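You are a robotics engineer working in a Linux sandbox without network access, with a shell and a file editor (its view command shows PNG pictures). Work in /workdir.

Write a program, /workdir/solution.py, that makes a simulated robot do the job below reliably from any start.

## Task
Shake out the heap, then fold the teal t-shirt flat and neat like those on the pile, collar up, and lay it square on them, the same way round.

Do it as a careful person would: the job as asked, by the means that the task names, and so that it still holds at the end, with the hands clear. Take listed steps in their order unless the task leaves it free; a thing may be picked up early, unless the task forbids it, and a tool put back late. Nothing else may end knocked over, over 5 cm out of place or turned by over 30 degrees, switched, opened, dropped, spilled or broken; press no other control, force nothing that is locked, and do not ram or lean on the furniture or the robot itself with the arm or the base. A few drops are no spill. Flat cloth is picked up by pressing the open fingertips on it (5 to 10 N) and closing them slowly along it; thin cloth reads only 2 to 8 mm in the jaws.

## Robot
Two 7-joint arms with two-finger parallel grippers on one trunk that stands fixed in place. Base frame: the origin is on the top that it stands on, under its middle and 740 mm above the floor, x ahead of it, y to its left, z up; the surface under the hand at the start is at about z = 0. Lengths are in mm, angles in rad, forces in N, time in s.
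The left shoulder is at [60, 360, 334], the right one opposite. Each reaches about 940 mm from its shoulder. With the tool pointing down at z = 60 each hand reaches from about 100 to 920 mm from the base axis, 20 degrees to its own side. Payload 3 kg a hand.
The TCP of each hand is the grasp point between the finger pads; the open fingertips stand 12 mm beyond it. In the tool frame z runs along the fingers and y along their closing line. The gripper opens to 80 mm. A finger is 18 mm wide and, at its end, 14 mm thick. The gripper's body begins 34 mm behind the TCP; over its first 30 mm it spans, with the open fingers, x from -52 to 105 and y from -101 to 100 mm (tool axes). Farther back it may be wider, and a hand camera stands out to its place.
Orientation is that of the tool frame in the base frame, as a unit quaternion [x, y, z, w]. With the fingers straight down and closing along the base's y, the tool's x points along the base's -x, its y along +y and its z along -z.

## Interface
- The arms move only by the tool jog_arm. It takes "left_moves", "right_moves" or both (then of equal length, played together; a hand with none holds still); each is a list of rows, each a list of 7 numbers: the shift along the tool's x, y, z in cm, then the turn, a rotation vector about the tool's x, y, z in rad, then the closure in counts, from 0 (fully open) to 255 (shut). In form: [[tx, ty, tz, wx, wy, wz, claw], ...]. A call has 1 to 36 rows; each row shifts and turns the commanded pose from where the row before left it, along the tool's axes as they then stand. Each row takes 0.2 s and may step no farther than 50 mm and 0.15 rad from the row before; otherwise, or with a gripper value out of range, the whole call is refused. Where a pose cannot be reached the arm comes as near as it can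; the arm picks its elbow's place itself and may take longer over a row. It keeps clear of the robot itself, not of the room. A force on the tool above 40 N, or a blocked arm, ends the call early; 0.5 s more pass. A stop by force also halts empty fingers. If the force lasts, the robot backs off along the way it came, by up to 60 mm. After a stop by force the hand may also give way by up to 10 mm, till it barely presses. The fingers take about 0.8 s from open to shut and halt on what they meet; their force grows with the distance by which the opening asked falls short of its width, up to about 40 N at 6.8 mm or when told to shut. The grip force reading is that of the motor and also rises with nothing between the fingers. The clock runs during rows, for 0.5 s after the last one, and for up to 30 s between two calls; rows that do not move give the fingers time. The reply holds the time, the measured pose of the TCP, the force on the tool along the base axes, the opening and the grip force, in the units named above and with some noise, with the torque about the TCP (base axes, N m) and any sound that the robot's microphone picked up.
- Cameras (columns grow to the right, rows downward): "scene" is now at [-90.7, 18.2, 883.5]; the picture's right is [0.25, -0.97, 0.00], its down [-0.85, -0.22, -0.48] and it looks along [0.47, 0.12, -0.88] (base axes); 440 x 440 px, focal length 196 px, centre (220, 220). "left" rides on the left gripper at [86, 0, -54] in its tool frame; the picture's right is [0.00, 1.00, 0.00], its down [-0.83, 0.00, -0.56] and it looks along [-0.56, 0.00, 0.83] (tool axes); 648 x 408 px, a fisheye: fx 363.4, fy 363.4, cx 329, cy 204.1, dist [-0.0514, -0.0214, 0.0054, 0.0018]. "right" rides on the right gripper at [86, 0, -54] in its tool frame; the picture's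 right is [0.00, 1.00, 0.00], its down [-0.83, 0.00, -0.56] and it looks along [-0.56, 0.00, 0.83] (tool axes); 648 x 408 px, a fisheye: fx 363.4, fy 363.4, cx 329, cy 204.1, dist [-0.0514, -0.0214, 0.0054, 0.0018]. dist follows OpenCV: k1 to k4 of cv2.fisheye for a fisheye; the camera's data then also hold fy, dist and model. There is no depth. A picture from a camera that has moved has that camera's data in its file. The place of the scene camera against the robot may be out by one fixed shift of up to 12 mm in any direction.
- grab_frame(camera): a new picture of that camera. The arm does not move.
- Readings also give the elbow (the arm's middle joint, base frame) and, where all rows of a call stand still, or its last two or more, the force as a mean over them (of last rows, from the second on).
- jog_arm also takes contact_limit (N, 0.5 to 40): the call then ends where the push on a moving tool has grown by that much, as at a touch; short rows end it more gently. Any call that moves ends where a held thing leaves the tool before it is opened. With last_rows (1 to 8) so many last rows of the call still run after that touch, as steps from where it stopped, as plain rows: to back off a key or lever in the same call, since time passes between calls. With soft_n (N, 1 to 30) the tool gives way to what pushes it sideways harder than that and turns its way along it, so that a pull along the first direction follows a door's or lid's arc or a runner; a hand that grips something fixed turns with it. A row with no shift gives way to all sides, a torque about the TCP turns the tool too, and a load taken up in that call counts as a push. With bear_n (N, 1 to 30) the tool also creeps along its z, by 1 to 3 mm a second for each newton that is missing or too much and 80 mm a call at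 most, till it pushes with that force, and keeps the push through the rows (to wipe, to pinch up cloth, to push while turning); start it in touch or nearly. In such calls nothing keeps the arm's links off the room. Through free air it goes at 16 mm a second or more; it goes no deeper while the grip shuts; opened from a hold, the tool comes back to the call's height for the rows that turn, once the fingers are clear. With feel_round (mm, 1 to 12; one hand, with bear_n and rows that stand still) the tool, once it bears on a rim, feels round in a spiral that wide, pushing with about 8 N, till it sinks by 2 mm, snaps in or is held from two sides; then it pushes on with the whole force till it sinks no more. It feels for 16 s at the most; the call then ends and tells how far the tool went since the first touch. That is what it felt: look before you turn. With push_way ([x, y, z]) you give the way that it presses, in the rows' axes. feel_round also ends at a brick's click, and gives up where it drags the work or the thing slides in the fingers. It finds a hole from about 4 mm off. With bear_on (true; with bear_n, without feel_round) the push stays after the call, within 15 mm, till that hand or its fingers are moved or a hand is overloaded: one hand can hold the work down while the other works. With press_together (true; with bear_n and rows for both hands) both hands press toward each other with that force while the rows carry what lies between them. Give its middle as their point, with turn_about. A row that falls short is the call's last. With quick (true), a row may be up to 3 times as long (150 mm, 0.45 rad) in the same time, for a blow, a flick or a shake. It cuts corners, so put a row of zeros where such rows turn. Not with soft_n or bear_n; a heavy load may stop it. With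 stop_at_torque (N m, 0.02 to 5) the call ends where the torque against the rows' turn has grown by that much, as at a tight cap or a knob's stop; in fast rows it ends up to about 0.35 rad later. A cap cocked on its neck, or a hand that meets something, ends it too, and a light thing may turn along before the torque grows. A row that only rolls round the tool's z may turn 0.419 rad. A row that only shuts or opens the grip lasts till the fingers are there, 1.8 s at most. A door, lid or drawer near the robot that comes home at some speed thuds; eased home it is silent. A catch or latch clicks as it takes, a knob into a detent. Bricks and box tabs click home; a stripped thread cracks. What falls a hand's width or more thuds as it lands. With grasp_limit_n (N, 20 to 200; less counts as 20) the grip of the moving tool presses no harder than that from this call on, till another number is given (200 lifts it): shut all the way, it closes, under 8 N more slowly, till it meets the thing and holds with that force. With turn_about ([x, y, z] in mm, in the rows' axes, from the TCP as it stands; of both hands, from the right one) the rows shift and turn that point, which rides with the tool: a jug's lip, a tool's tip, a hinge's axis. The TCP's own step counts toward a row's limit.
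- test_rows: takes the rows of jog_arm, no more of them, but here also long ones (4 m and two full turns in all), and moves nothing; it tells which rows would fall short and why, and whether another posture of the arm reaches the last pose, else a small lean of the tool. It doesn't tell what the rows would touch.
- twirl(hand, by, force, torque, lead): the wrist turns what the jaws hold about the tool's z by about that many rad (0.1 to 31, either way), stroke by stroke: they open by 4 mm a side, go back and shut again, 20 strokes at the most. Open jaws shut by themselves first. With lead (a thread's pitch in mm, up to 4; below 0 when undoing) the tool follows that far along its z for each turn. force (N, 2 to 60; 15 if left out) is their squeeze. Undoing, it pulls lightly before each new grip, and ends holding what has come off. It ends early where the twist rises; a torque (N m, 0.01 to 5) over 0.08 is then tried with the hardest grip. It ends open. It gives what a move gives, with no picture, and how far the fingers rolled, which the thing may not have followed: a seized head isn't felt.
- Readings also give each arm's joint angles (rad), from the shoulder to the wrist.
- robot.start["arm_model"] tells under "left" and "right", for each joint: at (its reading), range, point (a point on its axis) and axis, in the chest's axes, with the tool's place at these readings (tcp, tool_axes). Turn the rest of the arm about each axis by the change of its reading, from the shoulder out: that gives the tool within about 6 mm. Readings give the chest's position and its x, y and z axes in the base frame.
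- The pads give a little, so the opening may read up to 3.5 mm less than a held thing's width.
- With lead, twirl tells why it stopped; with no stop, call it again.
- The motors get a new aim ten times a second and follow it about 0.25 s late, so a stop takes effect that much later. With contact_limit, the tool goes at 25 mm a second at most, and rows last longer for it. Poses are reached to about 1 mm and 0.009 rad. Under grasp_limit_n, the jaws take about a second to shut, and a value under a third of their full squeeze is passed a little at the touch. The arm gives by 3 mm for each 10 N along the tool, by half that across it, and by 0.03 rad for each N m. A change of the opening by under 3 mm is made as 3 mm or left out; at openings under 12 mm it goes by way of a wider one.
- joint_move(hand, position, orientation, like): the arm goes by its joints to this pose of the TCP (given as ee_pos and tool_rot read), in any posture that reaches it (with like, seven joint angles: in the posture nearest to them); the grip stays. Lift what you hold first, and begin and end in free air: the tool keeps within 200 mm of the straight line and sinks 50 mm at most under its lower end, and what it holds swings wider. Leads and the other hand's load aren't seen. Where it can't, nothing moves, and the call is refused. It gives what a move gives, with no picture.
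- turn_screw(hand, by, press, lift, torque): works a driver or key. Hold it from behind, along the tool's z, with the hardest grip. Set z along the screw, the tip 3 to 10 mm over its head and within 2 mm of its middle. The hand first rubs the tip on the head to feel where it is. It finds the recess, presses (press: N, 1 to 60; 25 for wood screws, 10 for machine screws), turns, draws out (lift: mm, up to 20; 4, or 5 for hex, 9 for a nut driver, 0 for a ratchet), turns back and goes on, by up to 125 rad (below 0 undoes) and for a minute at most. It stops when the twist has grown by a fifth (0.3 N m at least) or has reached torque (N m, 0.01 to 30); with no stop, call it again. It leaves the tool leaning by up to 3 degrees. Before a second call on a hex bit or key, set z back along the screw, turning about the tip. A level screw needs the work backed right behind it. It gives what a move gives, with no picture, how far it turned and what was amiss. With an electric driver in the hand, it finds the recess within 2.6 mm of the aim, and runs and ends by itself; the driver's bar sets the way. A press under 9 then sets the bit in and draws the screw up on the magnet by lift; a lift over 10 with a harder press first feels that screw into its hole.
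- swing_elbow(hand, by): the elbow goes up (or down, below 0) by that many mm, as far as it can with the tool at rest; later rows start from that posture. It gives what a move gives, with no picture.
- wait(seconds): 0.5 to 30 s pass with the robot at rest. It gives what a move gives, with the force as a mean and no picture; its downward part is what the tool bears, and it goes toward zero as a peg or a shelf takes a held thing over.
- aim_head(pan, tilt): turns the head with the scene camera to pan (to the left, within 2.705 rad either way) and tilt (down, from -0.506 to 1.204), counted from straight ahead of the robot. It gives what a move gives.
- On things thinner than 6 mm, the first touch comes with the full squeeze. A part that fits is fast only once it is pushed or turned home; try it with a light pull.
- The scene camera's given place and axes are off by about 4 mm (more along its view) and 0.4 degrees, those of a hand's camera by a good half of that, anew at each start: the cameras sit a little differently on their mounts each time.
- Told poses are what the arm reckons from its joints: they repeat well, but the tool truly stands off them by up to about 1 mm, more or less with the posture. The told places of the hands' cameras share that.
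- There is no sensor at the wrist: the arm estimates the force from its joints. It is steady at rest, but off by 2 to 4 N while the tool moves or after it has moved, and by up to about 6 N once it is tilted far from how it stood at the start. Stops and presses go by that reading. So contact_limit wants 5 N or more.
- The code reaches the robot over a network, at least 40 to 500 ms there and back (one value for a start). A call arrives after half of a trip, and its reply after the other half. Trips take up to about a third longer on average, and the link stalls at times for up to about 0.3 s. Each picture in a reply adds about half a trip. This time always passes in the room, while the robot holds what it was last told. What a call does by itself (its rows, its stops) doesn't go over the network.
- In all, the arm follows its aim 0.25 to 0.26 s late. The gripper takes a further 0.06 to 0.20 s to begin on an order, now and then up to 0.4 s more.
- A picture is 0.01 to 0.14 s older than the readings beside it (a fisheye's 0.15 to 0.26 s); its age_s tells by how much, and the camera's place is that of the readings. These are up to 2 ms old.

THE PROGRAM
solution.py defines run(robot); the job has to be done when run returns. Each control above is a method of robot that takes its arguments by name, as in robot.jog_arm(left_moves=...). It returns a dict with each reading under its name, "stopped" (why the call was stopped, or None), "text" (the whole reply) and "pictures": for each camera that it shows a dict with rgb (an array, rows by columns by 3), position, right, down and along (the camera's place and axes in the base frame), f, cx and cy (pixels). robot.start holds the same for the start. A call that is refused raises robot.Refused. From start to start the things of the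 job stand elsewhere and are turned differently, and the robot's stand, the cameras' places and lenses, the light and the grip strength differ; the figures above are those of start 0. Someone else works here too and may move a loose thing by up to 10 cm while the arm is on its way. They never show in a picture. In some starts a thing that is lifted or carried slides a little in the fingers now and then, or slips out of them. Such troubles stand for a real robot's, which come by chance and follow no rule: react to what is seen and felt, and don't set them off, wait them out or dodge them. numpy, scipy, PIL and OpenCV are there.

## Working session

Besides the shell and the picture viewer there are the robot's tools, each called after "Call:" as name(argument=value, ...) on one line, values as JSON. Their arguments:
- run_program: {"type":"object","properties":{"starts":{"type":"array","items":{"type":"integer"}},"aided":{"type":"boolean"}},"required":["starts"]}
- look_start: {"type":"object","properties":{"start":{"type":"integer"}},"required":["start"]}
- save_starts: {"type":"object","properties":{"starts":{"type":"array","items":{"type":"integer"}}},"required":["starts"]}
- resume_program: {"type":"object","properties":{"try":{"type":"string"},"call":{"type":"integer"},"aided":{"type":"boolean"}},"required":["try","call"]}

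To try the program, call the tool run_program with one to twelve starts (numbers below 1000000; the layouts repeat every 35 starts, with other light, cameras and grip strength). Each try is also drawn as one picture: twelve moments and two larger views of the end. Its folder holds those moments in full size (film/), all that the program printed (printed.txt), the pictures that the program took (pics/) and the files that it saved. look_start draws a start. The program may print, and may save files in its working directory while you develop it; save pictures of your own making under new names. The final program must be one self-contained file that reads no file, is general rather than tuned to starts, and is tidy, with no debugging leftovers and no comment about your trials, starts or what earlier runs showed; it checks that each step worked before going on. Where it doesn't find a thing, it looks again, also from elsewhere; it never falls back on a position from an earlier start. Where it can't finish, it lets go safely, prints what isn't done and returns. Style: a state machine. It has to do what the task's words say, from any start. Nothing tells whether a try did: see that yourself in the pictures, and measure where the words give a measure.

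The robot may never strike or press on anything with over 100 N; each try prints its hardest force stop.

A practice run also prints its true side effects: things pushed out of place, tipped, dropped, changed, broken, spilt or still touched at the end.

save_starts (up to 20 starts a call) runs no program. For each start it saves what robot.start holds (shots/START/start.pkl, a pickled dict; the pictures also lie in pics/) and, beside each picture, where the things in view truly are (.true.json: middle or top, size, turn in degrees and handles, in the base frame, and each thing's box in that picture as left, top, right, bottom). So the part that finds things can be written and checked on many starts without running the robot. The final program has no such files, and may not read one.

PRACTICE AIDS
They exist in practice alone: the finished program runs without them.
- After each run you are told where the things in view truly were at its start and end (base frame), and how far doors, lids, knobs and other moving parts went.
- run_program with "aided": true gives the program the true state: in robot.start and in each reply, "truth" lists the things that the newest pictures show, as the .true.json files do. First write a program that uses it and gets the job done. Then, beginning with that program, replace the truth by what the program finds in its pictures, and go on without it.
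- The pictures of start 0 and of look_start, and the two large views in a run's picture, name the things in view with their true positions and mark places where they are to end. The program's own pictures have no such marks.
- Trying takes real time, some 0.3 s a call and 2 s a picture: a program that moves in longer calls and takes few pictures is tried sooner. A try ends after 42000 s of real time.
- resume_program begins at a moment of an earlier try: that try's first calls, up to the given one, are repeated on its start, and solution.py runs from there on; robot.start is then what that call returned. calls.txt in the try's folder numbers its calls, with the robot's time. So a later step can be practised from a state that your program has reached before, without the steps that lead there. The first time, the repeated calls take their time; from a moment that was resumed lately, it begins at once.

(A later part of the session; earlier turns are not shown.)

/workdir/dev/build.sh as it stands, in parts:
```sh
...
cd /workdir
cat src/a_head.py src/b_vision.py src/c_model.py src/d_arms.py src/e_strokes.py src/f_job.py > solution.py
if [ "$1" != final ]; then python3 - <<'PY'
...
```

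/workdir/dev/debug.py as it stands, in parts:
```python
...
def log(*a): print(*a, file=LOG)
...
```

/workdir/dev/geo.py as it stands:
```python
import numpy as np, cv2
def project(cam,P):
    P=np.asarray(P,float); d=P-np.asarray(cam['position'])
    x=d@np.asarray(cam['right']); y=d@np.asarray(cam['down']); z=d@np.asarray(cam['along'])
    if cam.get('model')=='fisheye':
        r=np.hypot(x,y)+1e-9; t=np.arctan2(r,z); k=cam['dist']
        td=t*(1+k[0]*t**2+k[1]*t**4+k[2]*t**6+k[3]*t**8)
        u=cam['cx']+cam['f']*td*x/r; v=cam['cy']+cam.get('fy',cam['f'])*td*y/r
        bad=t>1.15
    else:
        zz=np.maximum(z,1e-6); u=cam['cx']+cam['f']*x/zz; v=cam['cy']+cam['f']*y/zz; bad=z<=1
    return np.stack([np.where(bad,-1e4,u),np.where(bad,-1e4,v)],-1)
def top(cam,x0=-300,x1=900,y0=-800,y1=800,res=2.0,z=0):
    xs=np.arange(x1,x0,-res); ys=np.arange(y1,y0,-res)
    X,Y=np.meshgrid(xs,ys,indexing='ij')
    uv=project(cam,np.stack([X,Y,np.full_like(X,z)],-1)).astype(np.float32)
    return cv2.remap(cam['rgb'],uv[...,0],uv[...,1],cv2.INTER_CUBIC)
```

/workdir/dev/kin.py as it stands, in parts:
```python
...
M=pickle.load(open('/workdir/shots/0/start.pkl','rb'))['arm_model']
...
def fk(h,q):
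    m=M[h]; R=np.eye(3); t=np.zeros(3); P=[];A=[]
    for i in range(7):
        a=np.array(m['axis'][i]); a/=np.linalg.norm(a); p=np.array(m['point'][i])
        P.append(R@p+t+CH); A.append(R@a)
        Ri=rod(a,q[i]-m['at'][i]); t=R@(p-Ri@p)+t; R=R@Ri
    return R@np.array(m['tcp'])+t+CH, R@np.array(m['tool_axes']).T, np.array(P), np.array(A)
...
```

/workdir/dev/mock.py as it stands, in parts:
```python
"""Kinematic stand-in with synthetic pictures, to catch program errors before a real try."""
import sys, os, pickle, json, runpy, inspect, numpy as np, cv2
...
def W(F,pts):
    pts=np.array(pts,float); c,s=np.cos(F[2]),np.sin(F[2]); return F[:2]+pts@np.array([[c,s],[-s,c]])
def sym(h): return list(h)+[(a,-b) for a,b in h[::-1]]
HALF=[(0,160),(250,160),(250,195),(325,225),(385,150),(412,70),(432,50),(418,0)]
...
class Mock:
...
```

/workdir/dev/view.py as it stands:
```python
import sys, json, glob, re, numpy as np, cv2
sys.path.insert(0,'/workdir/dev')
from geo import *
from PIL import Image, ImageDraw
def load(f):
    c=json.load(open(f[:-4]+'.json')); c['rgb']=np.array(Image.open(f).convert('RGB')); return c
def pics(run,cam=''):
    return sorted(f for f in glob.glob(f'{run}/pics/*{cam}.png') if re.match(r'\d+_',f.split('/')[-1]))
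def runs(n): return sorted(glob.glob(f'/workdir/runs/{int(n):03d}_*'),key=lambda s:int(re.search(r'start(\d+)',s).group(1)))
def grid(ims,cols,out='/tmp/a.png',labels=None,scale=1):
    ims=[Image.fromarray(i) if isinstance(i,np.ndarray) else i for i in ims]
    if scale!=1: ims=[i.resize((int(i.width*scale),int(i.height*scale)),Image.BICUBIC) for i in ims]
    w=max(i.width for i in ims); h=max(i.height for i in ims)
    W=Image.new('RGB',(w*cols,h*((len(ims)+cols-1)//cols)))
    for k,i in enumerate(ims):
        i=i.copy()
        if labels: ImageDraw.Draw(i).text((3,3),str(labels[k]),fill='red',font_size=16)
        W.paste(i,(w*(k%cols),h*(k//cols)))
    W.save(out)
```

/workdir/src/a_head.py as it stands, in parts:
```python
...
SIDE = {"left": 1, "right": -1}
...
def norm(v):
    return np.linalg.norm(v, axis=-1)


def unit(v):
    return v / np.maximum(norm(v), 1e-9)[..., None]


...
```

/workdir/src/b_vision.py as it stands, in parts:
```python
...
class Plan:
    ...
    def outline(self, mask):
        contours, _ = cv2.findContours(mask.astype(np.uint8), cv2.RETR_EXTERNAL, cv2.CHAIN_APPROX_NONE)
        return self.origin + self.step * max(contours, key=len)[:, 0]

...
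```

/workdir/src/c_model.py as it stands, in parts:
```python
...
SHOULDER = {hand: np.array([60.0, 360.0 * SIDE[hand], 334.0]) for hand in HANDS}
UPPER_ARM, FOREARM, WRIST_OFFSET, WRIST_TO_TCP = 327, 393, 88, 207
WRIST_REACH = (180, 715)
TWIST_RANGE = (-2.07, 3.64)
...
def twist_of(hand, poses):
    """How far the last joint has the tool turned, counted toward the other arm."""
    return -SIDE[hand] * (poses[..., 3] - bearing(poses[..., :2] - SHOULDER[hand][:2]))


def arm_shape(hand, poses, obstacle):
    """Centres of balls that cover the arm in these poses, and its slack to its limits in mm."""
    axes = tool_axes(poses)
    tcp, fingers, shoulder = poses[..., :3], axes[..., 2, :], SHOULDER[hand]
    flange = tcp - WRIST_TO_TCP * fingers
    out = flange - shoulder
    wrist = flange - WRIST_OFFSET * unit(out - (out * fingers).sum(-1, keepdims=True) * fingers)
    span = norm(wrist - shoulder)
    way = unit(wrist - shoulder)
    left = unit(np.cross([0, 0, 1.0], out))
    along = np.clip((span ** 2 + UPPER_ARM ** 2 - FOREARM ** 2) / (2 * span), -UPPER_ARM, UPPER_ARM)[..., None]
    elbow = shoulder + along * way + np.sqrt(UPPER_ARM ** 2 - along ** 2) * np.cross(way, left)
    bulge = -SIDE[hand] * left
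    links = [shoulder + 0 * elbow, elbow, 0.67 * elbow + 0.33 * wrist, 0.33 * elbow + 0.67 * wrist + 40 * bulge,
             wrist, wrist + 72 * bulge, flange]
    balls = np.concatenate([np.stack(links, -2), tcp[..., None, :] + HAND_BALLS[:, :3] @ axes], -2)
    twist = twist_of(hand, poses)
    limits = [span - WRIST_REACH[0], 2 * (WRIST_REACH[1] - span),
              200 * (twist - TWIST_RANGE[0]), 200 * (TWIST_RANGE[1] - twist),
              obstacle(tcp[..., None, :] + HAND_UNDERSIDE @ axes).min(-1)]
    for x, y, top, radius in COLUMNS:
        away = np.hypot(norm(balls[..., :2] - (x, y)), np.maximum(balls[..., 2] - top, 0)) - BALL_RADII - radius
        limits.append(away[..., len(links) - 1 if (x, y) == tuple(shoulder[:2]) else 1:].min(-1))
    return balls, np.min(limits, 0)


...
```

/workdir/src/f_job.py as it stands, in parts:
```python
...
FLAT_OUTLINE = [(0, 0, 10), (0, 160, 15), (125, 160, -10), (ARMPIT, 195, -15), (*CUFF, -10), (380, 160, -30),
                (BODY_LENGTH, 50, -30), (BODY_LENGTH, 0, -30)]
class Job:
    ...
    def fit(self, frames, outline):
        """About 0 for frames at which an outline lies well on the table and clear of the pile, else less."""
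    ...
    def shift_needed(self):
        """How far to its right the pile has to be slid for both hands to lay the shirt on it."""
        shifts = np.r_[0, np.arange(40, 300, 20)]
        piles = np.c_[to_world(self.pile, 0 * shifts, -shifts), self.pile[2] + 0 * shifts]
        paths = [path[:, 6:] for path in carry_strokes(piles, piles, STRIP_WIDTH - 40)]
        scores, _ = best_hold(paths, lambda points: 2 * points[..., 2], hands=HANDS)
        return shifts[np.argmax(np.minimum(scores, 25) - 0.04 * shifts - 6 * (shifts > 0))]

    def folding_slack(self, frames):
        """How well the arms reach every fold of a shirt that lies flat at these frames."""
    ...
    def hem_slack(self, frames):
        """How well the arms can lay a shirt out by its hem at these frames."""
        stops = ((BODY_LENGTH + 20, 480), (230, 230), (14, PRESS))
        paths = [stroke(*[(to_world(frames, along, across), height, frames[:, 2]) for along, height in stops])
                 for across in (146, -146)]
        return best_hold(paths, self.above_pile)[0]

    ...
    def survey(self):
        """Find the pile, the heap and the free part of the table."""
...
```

View /tmp/a.png

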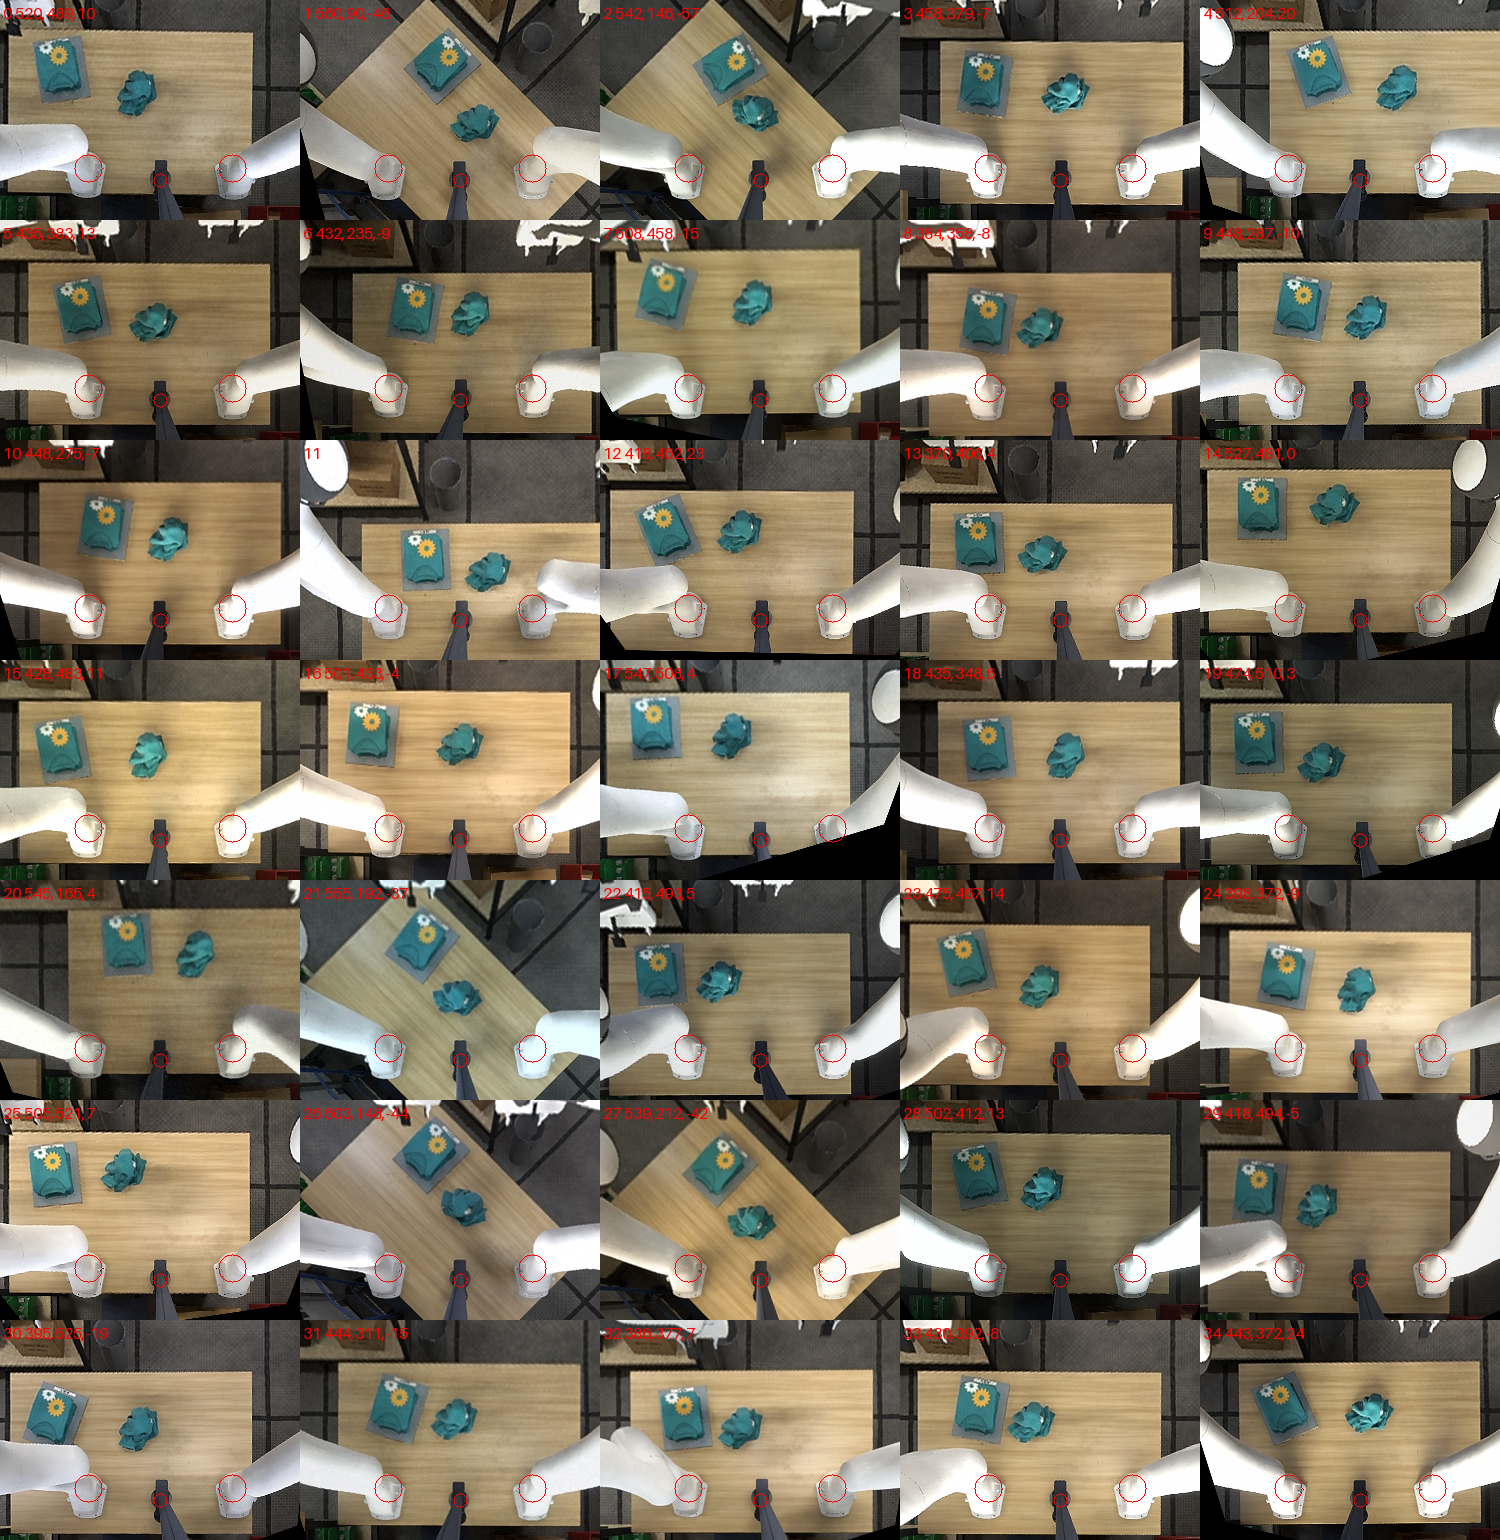

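```bash
cd /workdir && cat > dev/armdata.py <<'E'
import sys,re,ast,glob,runpy; sys.path.insert(0,'/workdir/dev')
from kin import *
src=''.join(open(f'/workdir/src/{n}.py').read() for n in ('a_head','b_vision','c_model','d_arms','e_strokes','f_job'))
exec(src)
def data():
    D=[]
    for f in glob.glob('/workdir/runs/01[1-9]_*/log.txt'):
        st=''
        for l in open(f):
            if l.startswith('STATE'): st=l.split()[1]
            for m in re.finditer(r"\('(.)', (\[[^]]*\]), [\d.]+, \[[^]]*\], 'q', (\[[^]]*\])\)",l):
                h='left' if m.group(1)=='l' else 'right'; p=np.array(ast.literal_eval(m.group(2)),float); q=np.array(ast.literal_eval(m.group(3)))
                if p[2]<120: D.append((h,p,q,st,f))
    return D
if __name__=='__main__':
    print(np.round(M['left']['range'],2))
    rows=[]
    for h,p,q,st,f in data():
        x,R,P,A=fk(h,q)
        X,Y=R[:,0],R[:,1]; lean=np.arcsin(X[2]); pose=np.r_[x,np.arctan2(-X[1],-X[0]),lean,np.arcsin(-Y[2]/np.cos(lean))]
        balls,_=arm_shape(h,pose,lambda p:p[...,2])
        # wrist centre: on axis 5 nearest axis 6
        n=np.cross(A[4],A[5]); t=np.linalg.solve(np.c_[A[4],-A[5],n],P[5]-P[4]); W=P[4]+t[0]*A[4]
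        E=P[3]+A[3]*((W-P[3])@A[3])
        fing=R[:,2]; left=unit(np.cross([0,0,1.],balls[6]-SHOULDER[h])); fore=unit(balls[4]-balls[1])
        rows.append([norm(balls[4]-SHOULDER[h]),np.cross(fore,fing)@left,fing@left*SIDE[h],norm(W-balls[4]),norm(E-balls[1]),(W-balls[4])@left*SIDE[h],(E-balls[1])@left*SIDE[h],q[2],q[3],q[4],q[5]])
    R=np.array(rows); np.save('/tmp/arm.npy',R); np.set_printoptions(precision=2,suppress=True,linewidth=200)
    print(len(R))
    for a,b in ((0,220),(220,260),(260,300),(300,360),(360,450),(450,560),(560,800)):
        for c,d in ((0,0.06),(0.06,0.15),(0.15,0.5)):
            m=(R[:,0]>a)&(R[:,0]<=b)&(abs(R[:,2])>=c)&(abs(R[:,2])<d)
            if m.sum(): print((a,b),(c,d),m.sum(),'bend',np.percentile(R[m,1],[10,90]),'wrist err',np.percentile(R[m,3],[50,95]).round(),'elbow side',np.percentile(R[m,6],[5,50,95]).round(),'q4',R[m,8].mean().round(1),'q5',np.percentile(R[m,9],[5,50,95]))
E
python3 dev/armdata.py
```

```text
[[-2.86  2.86]
 [-1.73  1.73]
 [-2.86  2.86]
 [ 0.1   3.04]
 [-2.86  2.86]
 [-0.58  3.12]
 [-3.65  2.08]]
1820
(0, 220) (0, 0.06) 13 bend [0.2  0.65] wrist err [48. 72.] elbow side [-206.  -81.  -51.] q4 3.0 q5 [0.5  0.8  1.24]
(0, 220) (0.06, 0.15) 7 bend [0.26 0.73] wrist err [41. 46.] elbow side [-171.  -17.  -13.] q4 3.0 q5 [0.6  0.7  0.77]
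(0, 220) (0.15, 0.5) 23 bend [0.44 0.73] wrist err [35. 46.] elbow side [-175.  -33.    1.] q4 3.0 q5 [-0.69 -0.5   0.6 ]
(220, 260) (0, 0.06) 290 bend [0.17 0.49] wrist err [19. 77.] elbow side [-66.   4.  52.] q4 2.9 q5 [-1.1  -0.1   1.06]
(220, 260) (0.06, 0.15) 132 bend [0.01 0.68] wrist err [24. 70.] elbow side [-161.   -2.   57.] q4 2.9 q5 [-0.4  0.3  1.2]
(220, 260) (0.15, 0.5) 98 bend [0.16 0.61] wrist err [65. 89.] elbow side [-144.   26.   94.] q4 2.9 q5 [-1.4  -0.65  1.43]
(260, 300) (0, 0.06) 76 bend [0.15 0.48] wrist err [39. 87.] elbow side [-43.  21.  58.] q4 2.8 q5 [-1.  -0.3  1.2]
(260, 300) (0.06, 0.15) 29 bend [0.01 0.64] wrist err [ 43. 127.] elbow side [-53.   1.  85.] q4 2.8 q5 [-0.7  0.2  1.9]
(260, 300) (0.15, 0.5) 19 bend [-0.15  0.45] wrist err [ 86. 137.] elbow side [-79.  -4. 160.] q4 2.7 q5 [-1.7  1.1  2.1]
(300, 360) (0, 0.06) 192 bend [0.28 0.57] wrist err [19. 45.] elbow side [-8. 27. 62.] q4 2.6 q5 [-0.7 -0.3  0.1]
(300, 360) (0.06, 0.15) 6 bend [0.14 0.63] wrist err [38. 90.] elbow side [-30.  -9. 140.] q4 2.6 q5 [-1.4   0.25  0.6 ]
(300, 360) (0.15, 0.5) 14 bend [-0.03  0.61] wrist err [ 71. 107.] elbow side [-36.  14. 127.] q4 2.5 q5 [-1.8   0.4   1.14]
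(360, 450) (0, 0.06) 322 bend [0.38 0.64] wrist err [19. 49.] elbow side [-37.  23. 101.] q4 2.4 q5 [-0.7 -0.2  0.3]
(360, 450) (0.06, 0.15) 27 bend [0.3 0.7] wrist err [12. 63.] elbow side [-38.   7. 108.] q4 2.3 q5 [-1.04 -0.1   0.62]
(360, 450) (0.15, 0.5) 51 bend [0.08 0.67] wrist err [38. 87.] elbow side [-189.    2.  125.] q4 2.4 q5 [-0.5  0.6  1.5]
(450, 560) (0, 0.06) 236 bend [0.49 0.72] wrist err [12. 43.] elbow side [-38.  19. 100.] q4 2.1 q5 [-0.7 -0.1  0.2]
(450, 560) (0.06, 0.15) 46 bend [0.46 0.91] wrist err [24. 43.] elbow side [-55.  51. 106.] q4 2.0 q5 [-0.78 -0.4   0.4 ]
(450, 560) (0.15, 0.5) 72 bend [0.45 0.92] wrist err [29. 59.] elbow side [-140.   32.  137.] q4 2.1 q5 [-0.7 -0.1  1.1]
(560, 800) (0, 0.06) 108 bend [0.56 0.84] wrist err [15. 33.] elbow side [-26.  38.  86.] q4 1.6 q5 [-0.6 -0.2  0.2]
(560, 800) (0.06, 0.15) 23 bend [0.73 0.97] wrist err [20. 30.] elbow side [-56.  37.  87.] q4 1.6 q5 [-0.6  -0.3   0.59]
(560, 800) (0.15, 0.5) 35 bend [0.64 0.87] wrist err [18. 34.] elbow side [-44.   9.  92.] q4 1.5 q5 [-0.43  0.1   0.73]
```

```bash
cd /workdir && for i in 0 3 4 12 16 17; do grep -A5 "STATE fold_half" runs/012_start$i/log.txt | sed -n '2p;5p' | sed -E "s/ real [0-9]+ t [0-9.]+//" | cut -c1-220; done; for f in runs/009_*/log.txt; do grep -A4 "STATE fold_half" $f | sed -n '2p;4,5p' | cut -c1-250; done
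```

```text
   hold [30.52] {'left': array([219.8 ,  60.82,  24.  ,  -2.28,  -0.35,   0.  ]), 'right': array([200.55, -89.03,  24.  ,   1.26,   0.  ,  -0.  ])}
   114 jog 5  ('l', [220, 61, 25], 41.6, [0, 0, 3], 'q', [0.7, 0.3, 0.4, 2.7, 1.5, 0.2, -2.7]) ('r', [201, -89, 22], 41.8, [1, 1, 1], 'q', [1.0, 0.3, -0.1, 2.9, -0.8, -0.0, 0.4]) 
   hold [35.14] {'left': array([242.37,  68.81,  24.  ,  -1.58,  -0.17,   0.  ]), 'right': array([246.37, -83.23,  24.  ,   1.57,  -0.17,  -0.  ])}
   70 jog 5  ('l', [243, 69, 24], 41.9, [-1, 1, 0], 'q', [0.5, 0.4, 0.6, 2.9, 0.5, -0.2, -1.1]) ('r', [245, -83, 26], 41.9, [0, 0, 2], 'q', [1.1, 0.3, 0.1, 2.7, 1.9, 0.0, -2.2]) 
   hold [27.65] {'left': array([ 255.44, -233.41,   24.  ,   -1.19,   -0.35,    0.  ]), 'right': array([ 324.8 , -347.8 ,   24.  ,    2.35,   -0.35,   -0.  ])}
   69 jog 5  ('l', [256, -234, 21], 41.8, [0, 1, 3], 'q', [1.1, 0.7, 0.1, 2.0, -0.8, 0.1, 0.7]) ('r', [324, -348, 22], 41.9, [-2, 0, 1], 'q', [0.7, 0.3, -0.5, 2.8, 1.0, 0.5, -3.2]) 
   hold [21.38] {'left': array([222.67,  91.53,  24.  ,  -2.02,   0.  ,   0.  ]), 'right': array([159.37, -33.14,  24.  ,   0.72,  -0.17,  -0.  ])}
   178 jog 5  ('l', [223, 92, 27], 41.8, [2, 1, 1], 'q', [1.2, 0.3, 0.0, 2.9, 0.7, -0.0, -1.5]) ('r', [158, -33, 24], 41.8, [0, -2, 0], 'q', [-1.4, -0.4, 2.7, 2.9, -0.3, -0.2, 0.9]) 
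   hold [35.12] {'left': array([240.53,  97.92,  24.  ,  -1.62,   0.  ,   0.  ]), 'right': array([232.53, -40.22,  24.  ,   1.53,  -0.35,  -0.  ])}
   89 jog 5  ('l', [241, 97, 28], 41.6, [0, 0, 2], 'q', [0.9, 0.2, -0.0, 2.9, -0.2, -0.0, -0.5]) ('r', [232, -40, 23], 42.0, [1, -1, 0], 'q', [2.3, 0.6, -1.0, 2.7, 2.1, 0.6, -2.1]) 
   hold [37.05] {'left': array([279.58, 118.71,  24.  ,  -1.87,   0.  ,   0.  ]), 'right': array([248.11, -43.58,  24.  ,   1.27,  -0.17,  -0.  ])}
   155 jog 5  ('l', [281, 119, 28], 42.2, [1, 0, 2], 'q', [0.8, 0.2, -0.0, 2.9, -0.0, -0.0, -1.0]) ('r', [247, -43, 22], 41.8, [1, 0, 0], 'q', [0.5, 0.5, 0.7, 2.7, 1.2, -0.3, -1.4]) 
   hold [29.02] {'left': array([222.9 ,  57.6 ,  16.  ,  -1.62,  -0.17,   0.  ]), 'right': array([224.88, -80.9 ,  16.  ,   1.93,  -0.17,  -0.  ])}
   90 jog 4 real 15 t 250.0 stopped in row 4 (right hand): the force on the tool passed its limit at 57 N (the readings are from after the stop); the commanded pose is now the measured one ('l', [223, 58, 19], 41.9, [-1, 0, 6]) ('r', [225, -80, 20], 
TROUBLE stopped in row 4 (right hand): the force on the tool passed its limit at 57 N (the readings are from after the stop); the commanded pose is now the measured one
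   hold [23.3] {'left': array([628.95,  52.31,  16.  ,  -1.59,  -0.17,  -0.  ]), 'right': array([623.02, -87.54,  16.  ,   1.95,  -0.17,   0.  ])}
   62 jog 4 real 5 t 172.7  ('l', [629, 52, 17], 41.5, [2, 1, 8]) ('r', [622, -87, 17], 41.5, [0, 0, -1]) 
   63 jog 6 real 69 t 179.9  ('l', [628, 52, 18], 4.6, [0, 0, 7]) ('r', [624, -86, 17], 4.1, [-2, 0, 7]) 
   hold [17.53] {'left': array([209.9 ,  88.96,  16.  ,  -2.01,  -0.17,   0.  ]), 'right': array([205.89, -41.24,  16.  ,   1.53,  -0.17,  -0.  ])}
   89 jog 4 real 9 t 268.7  ('l', [211, 88, 18], 41.9, [0, 0, 4]) ('r', [206, -41, 18], 41.9, [-1, -2, 7]) 
   90 jog 6 real 88 t 276.4  ('l', [211, 88, 17], 4.3, [0, 1, 12]) ('r', [206, -40, 18], 3.1, [1, 0, 6]) 
```

```bash
cd /workdir && ls runs/012_start4 runs/012_start4/pics | head -60; python3 -c "
import json
T=json.load(open('shots/0/pics/000_scene.true.json'))
for t in T['things']: print(t)
print({k:v for k,v in T.items() if k!='things'})"
```

```text
runs/012_start4:
calls.txt
film
film.png
job_000.pkl
job_005.pkl
job_007.pkl
job_011.pkl
job_015.pkl
job_027.pkl
job_030.pkl
job_039.pkl
job_044.pkl
job_053.pkl
job_056.pkl
job_064.pkl
job_066.pkl
job_074.pkl
job_078.pkl
job_090.pkl
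log.txt
pics
printed.txt
solution.py

runs/012_start4/pics:
000_left.json
000_left.png
000_right.json
000_right.png
000_scene.json
000_scene.png
004_scene.json
004_scene.png
006_left.json
006_left.png
009_right.json
009_right.png
023_left.json
023_left.png
041_right.json
041_right.png
057_right.json
057_right.png
059_right.json
059_right.png
075_right.json
075_right.png
088_right.json
088_right.png
100_left.json
100_left.png
102_right.json
102_right.png
110_scene.json
110_scene.png
112_scene.json
112_scene.png
116_scene.json
116_scene.png
{'name': 'teal t-shirt', 'centre': [414.0, 112.0, 32.0], 'corners': [[525.0, 94.0, 4.0], [333.0, 210.0, 8.0], [306.0, 124.0, 2.0], [512.0, 39.0, 4.0]], 'top_z': 111.0, 'own_corners': [[488.0, 140.0, 1.0], [422.0, 111.0, 1.0], [337.0, 191.0, 1.0], [489.0, 55.0, 1.0]], 'lies_open': 0.21, 'neck': [327.0, 108.0, 5.0], 'box': [206, 195, 246, 232]}
{'name': 'folded teal t-shirt', 'centre': [520.0, 489.0, 40.0], 'size': [189.0, 229.0, 21.0], 'yaw': 100.0, 'tilt': 0, 'foot_top_z': [30.0, 51.0], 'box': [146, 163, 185, 195]}
{'name': 'folded teal t-shirt', 'centre': [509.0, 477.0, 19.0], 'size': [189.0, 229.0, 21.0], 'yaw': 98.0, 'tilt': 0, 'foot_top_z': [7.0, 31.0], 'box': [148, 168, 187, 199]}
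{'name': 'shirt board', 'centre': [528.0, 486.0, 5.0], 'size': [240.0, 300.0, 9.0], 'yaw': 99.0, 'tilt': 0, 'foot_top_z': [0.0, 9.0], 'box': [141, 160, 195, 206]}
{'time_s': 0.0}
```

```bash
cd /workdir && python3 - <<'E'
p='src/c_model.py'; s=open(p).read()
s=s.replace("WRIST_REACH = (180, 715)","WRIST_REACH = (190, 715)")
s=s.replace('''    twist = twist_of(hand, poses)
    limits = [span - WRIST_REACH[0], 2 * (WRIST_REACH[1] - span),
''','''    twist = twist_of(hand, poses)
    bend = (np.cross(unit(wrist - elbow), fingers) * left).sum(-1)
    swing = np.arctan2(abs((fingers * left).sum(-1)), np.maximum(bend, 0) + 0.15)  # a straight wrist swings wide to tilt sideways
    limits = [span - WRIST_REACH[0], 2 * (WRIST_REACH[1] - span), 60 * (1 - swing),
''')
open(p,'w').write(s)
E
cat > dev/places.py <<'E'
import sys,os; sys.path.insert(0,'/workdir/dev')
from mock import Mock,W,sym,HALF
from view import grid,cv2
from armdata import *
import geo
out=sys.argv[1]; ims=[];lab=[]
for i in map(int,sys.argv[2:]):
    m=Mock(i); job=Job(m)
    try: job.survey()
    except Exception as e: print(i,repr(e)); continue
    F,S=job.places; f=F[:1]
    print(i,'pile',job.pile.round(2),'shift',job.shift_needed(),'place',f[0].round(2),'score %.0f fit %.0f hem %.0f fold %.0f'%(S[0],job.fit(f,FLAT_OUTLINE)[0],job.hem_slack(f)[0],job.folding_slack(f)[0]),flush=True)
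    im=geo.top(m.start['pictures']['scene'],-200,900,-700,800,res=5).copy()
    px=lambda p:np.stack([(800-p[...,1])/5,(900-p[...,0])/5],-1).round().astype(np.int32)
    cv2.polylines(im,[px(W(f[0],sym(HALF)))],True,(255,0,0),1)
    cv2.polylines(im,[px(job.table.outline(job.room>0))],True,(0,0,255),1)
    ims.append(im); lab.append(f'{i} {S[0]:.0f}')
grid(ims,5,out=out,labels=lab)
E
python3 dev/places.py /tmp/a.png $(seq 0 17) > /tmp/p1.txt 2>&1 & python3 dev/places.py /tmp/b.png $(seq 18 34) > /tmp/p2.txt 2>&1; wait; cat /tmp/p1.txt /tmp/p2.txt; python3 -c "
from PIL import Image
a,b=Image.open('/tmp/a.png'),Image.open('/tmp/b.png'); c=Image.new('RGB',(a.width,a.height+b.height)); c.paste(a,(0,0)); c.paste(b,(0,a.height)); c.save('/tmp/a.png')"
```

```text
0 pile [5.1885e+02 4.8921e+02 1.8000e-01] shift 280 place [195.4   45.19  -0.38] score 10 fit -1 hem 13 fold 11
1 pile [559.31  90.46  -0.8 ] shift 0 place [117.2  -49.73  -0.6 ] score -46 fit -10 hem -37 fold -34
2 pile [541.17 146.91  -0.99] shift 0 place [202.86 225.31  -1.28] score -56 fit -21 hem -17 fold -34
3 pile [ 4.5652e+02  3.7932e+02 -1.2000e-01] shift 0 place [ 308.7  -318.87    0.87] score 17 fit -4 hem 21 fold 22
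4 pile [5.1069e+02 2.0345e+02 3.5000e-01] shift 0 place [ 277.54 -297.6     0.45] score 4 fit -7 hem 16 fold 11
5 pile [4.3366e+02 3.8286e+02 2.3000e-01] shift 100 place [213.33  51.06  -0.31] score 17 fit -1 hem 18 fold 18
6 pile [ 4.3069e+02  2.3498e+02 -1.6000e-01] shift 0 place [163.47  -5.23  -0.37] score 4 fit -6 hem 14 fold 10
7 pile [ 5.0643e+02  4.5843e+02 -2.6000e-01] shift 80 place [219.78  60.04  -0.31] score 13 fit -1 hem 14 fold 14
8 pile [ 3.8265e+02  3.5823e+02 -1.4000e-01] shift 40 place [212.73  57.08  -0.32] score 12 fit -1 hem 18 fold 13
9 pile [ 4.4663e+02  2.8746e+02 -1.7000e-01] shift 0 place [ 305.05 -306.57    0.9 ] score 17 fit -4 hem 21 fold 21
10 pile [ 4.4630e+02  2.7482e+02 -1.2000e-01] shift 0 place [ 306.98 -314.78    0.88] score 16 fit -4 hem 21 fold 22
11 pile [2.9884e+02 1.7000e+02 5.0000e-02] shift 100 place [ 84.25 -68.4   -0.49] score -59 fit -16 hem -22 fold -43
12 pile [4.1664e+02 4.6088e+02 4.1000e-01] shift 280 place [160.92  -5.06  -0.35] score 7 fit -3 hem 14 fold 10
13 pile [3.6896e+02 4.0569e+02 7.0000e-02] shift 0 place [172.75 -37.05   0.22] score 2 fit -2 hem 16 fold 4
14 pile [525.11 480.32  -0.  ] shift 180 place [217.91  -1.98  -0.  ] score 19 fit -1 hem 25 fold 20
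15 pile [4.2667e+02 4.8311e+02 2.0000e-01] shift 200 place [ 2.195e+02 -4.770e+00 -1.000e-02] score 18 fit -1 hem 28 fold 20
16 pile [ 4.9934e+02  4.3272e+02 -7.0000e-02] shift 100 place [215.69 -56.17   0.29] score 17 fit -1 hem 21 fold 18
17 pile [5.4565e+02 5.0785e+02 7.0000e-02] shift 280 place [ 2.3493e+02 -1.7120e+01 -4.0000e-02] score 14 fit -2 hem 37 fold 16
18 pile [4.3349e+02 3.4803e+02 1.1000e-01] shift 0 place [222.48  -5.26  -0.  ] score 17 fit -2 hem 30 fold 19
19 pile [4.7267e+02 5.0951e+02 5.0000e-02] shift 180 place [2.1978e+02 4.0000e-02 1.0000e-02] score 18 fit -1 hem 26 fold 20
20 pile [5.4381e+02 1.6483e+02 7.0000e-02] shift 0 place [ 292.64 -298.6     0.39] score 1 fit -8 hem 9 fold 9
21 pile [554.   193.46  -0.64] shift 0 place [121.29 -33.07  -0.33] score -25 fit -10 hem 11 fold -15
22 pile [4.1369e+02 4.9279e+02 9.0000e-02] shift 120 place [214.87 -54.34   0.31] score 17 fit -1 hem 18 fold 19
23 pile [4.7321e+02 4.6630e+02 2.4000e-01] shift 260 place [154.3   -4.45  -0.26] score 10 fit -2 hem 15 fold 12
24 pile [ 3.9665e+02  3.7180e+02 -1.6000e-01] shift 40 place [206.59  56.68  -0.34] score 12 fit -1 hem 19 fold 13
25 pile [5.0357e+02 5.2113e+02 1.2000e-01] shift 280 place [ 2.3395e+02 -1.5750e+01 -3.0000e-02] score 16 fit -2 hem 37 fold 18
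26 pile [602.42 148.74  -0.77] shift 0 place [240.  220.   -1.3] score -18 fit -6 hem -11 fold -13
27 pile [538.04 213.3   -0.73] shift 0 place [110.52 -31.82  -0.29] score -26 fit -10 hem 11 fold -16
28 pile [5.0046e+02 4.1149e+02 2.3000e-01] shift 220 place [156.62  -4.41  -0.28] score 8 fit -2 hem 15 fold 10
29 pile [ 4.1637e+02  4.9385e+02 -9.0000e-02] shift 80 place [218.12 -58.27   0.29] score 12 fit -1 hem 21 fold 13
30 pile [ 3.9364e+02  5.2544e+02 -3.3000e-01] shift 60 place [217.23  57.73  -0.3 ] score -15 fit -1 hem 18 fold -14
31 pile [ 4.4247e+02  3.1092e+02 -2.6000e-01] shift 0 place [ 303.42 -307.69    0.89] score 17 fit -4 hem 22 fold 21
32 pile [3.8499e+02 3.7640e+02 1.2000e-01] shift 0 place [ 1.9565e+02  4.0310e+01 -1.6000e-01] score 7 fit -1 hem 20 fold 8
33 pile [ 4.2895e+02  3.9238e+02 -1.5000e-01] shift 0 place [219.54  65.88  -0.3 ] score 12 fit -1 hem 20 fold 13
34 pile [4.4168e+02 3.7147e+02 4.2000e-01] shift 220 place [150.52 -11.82  -0.36] score 0 fit -3 hem 14 fold 3
```

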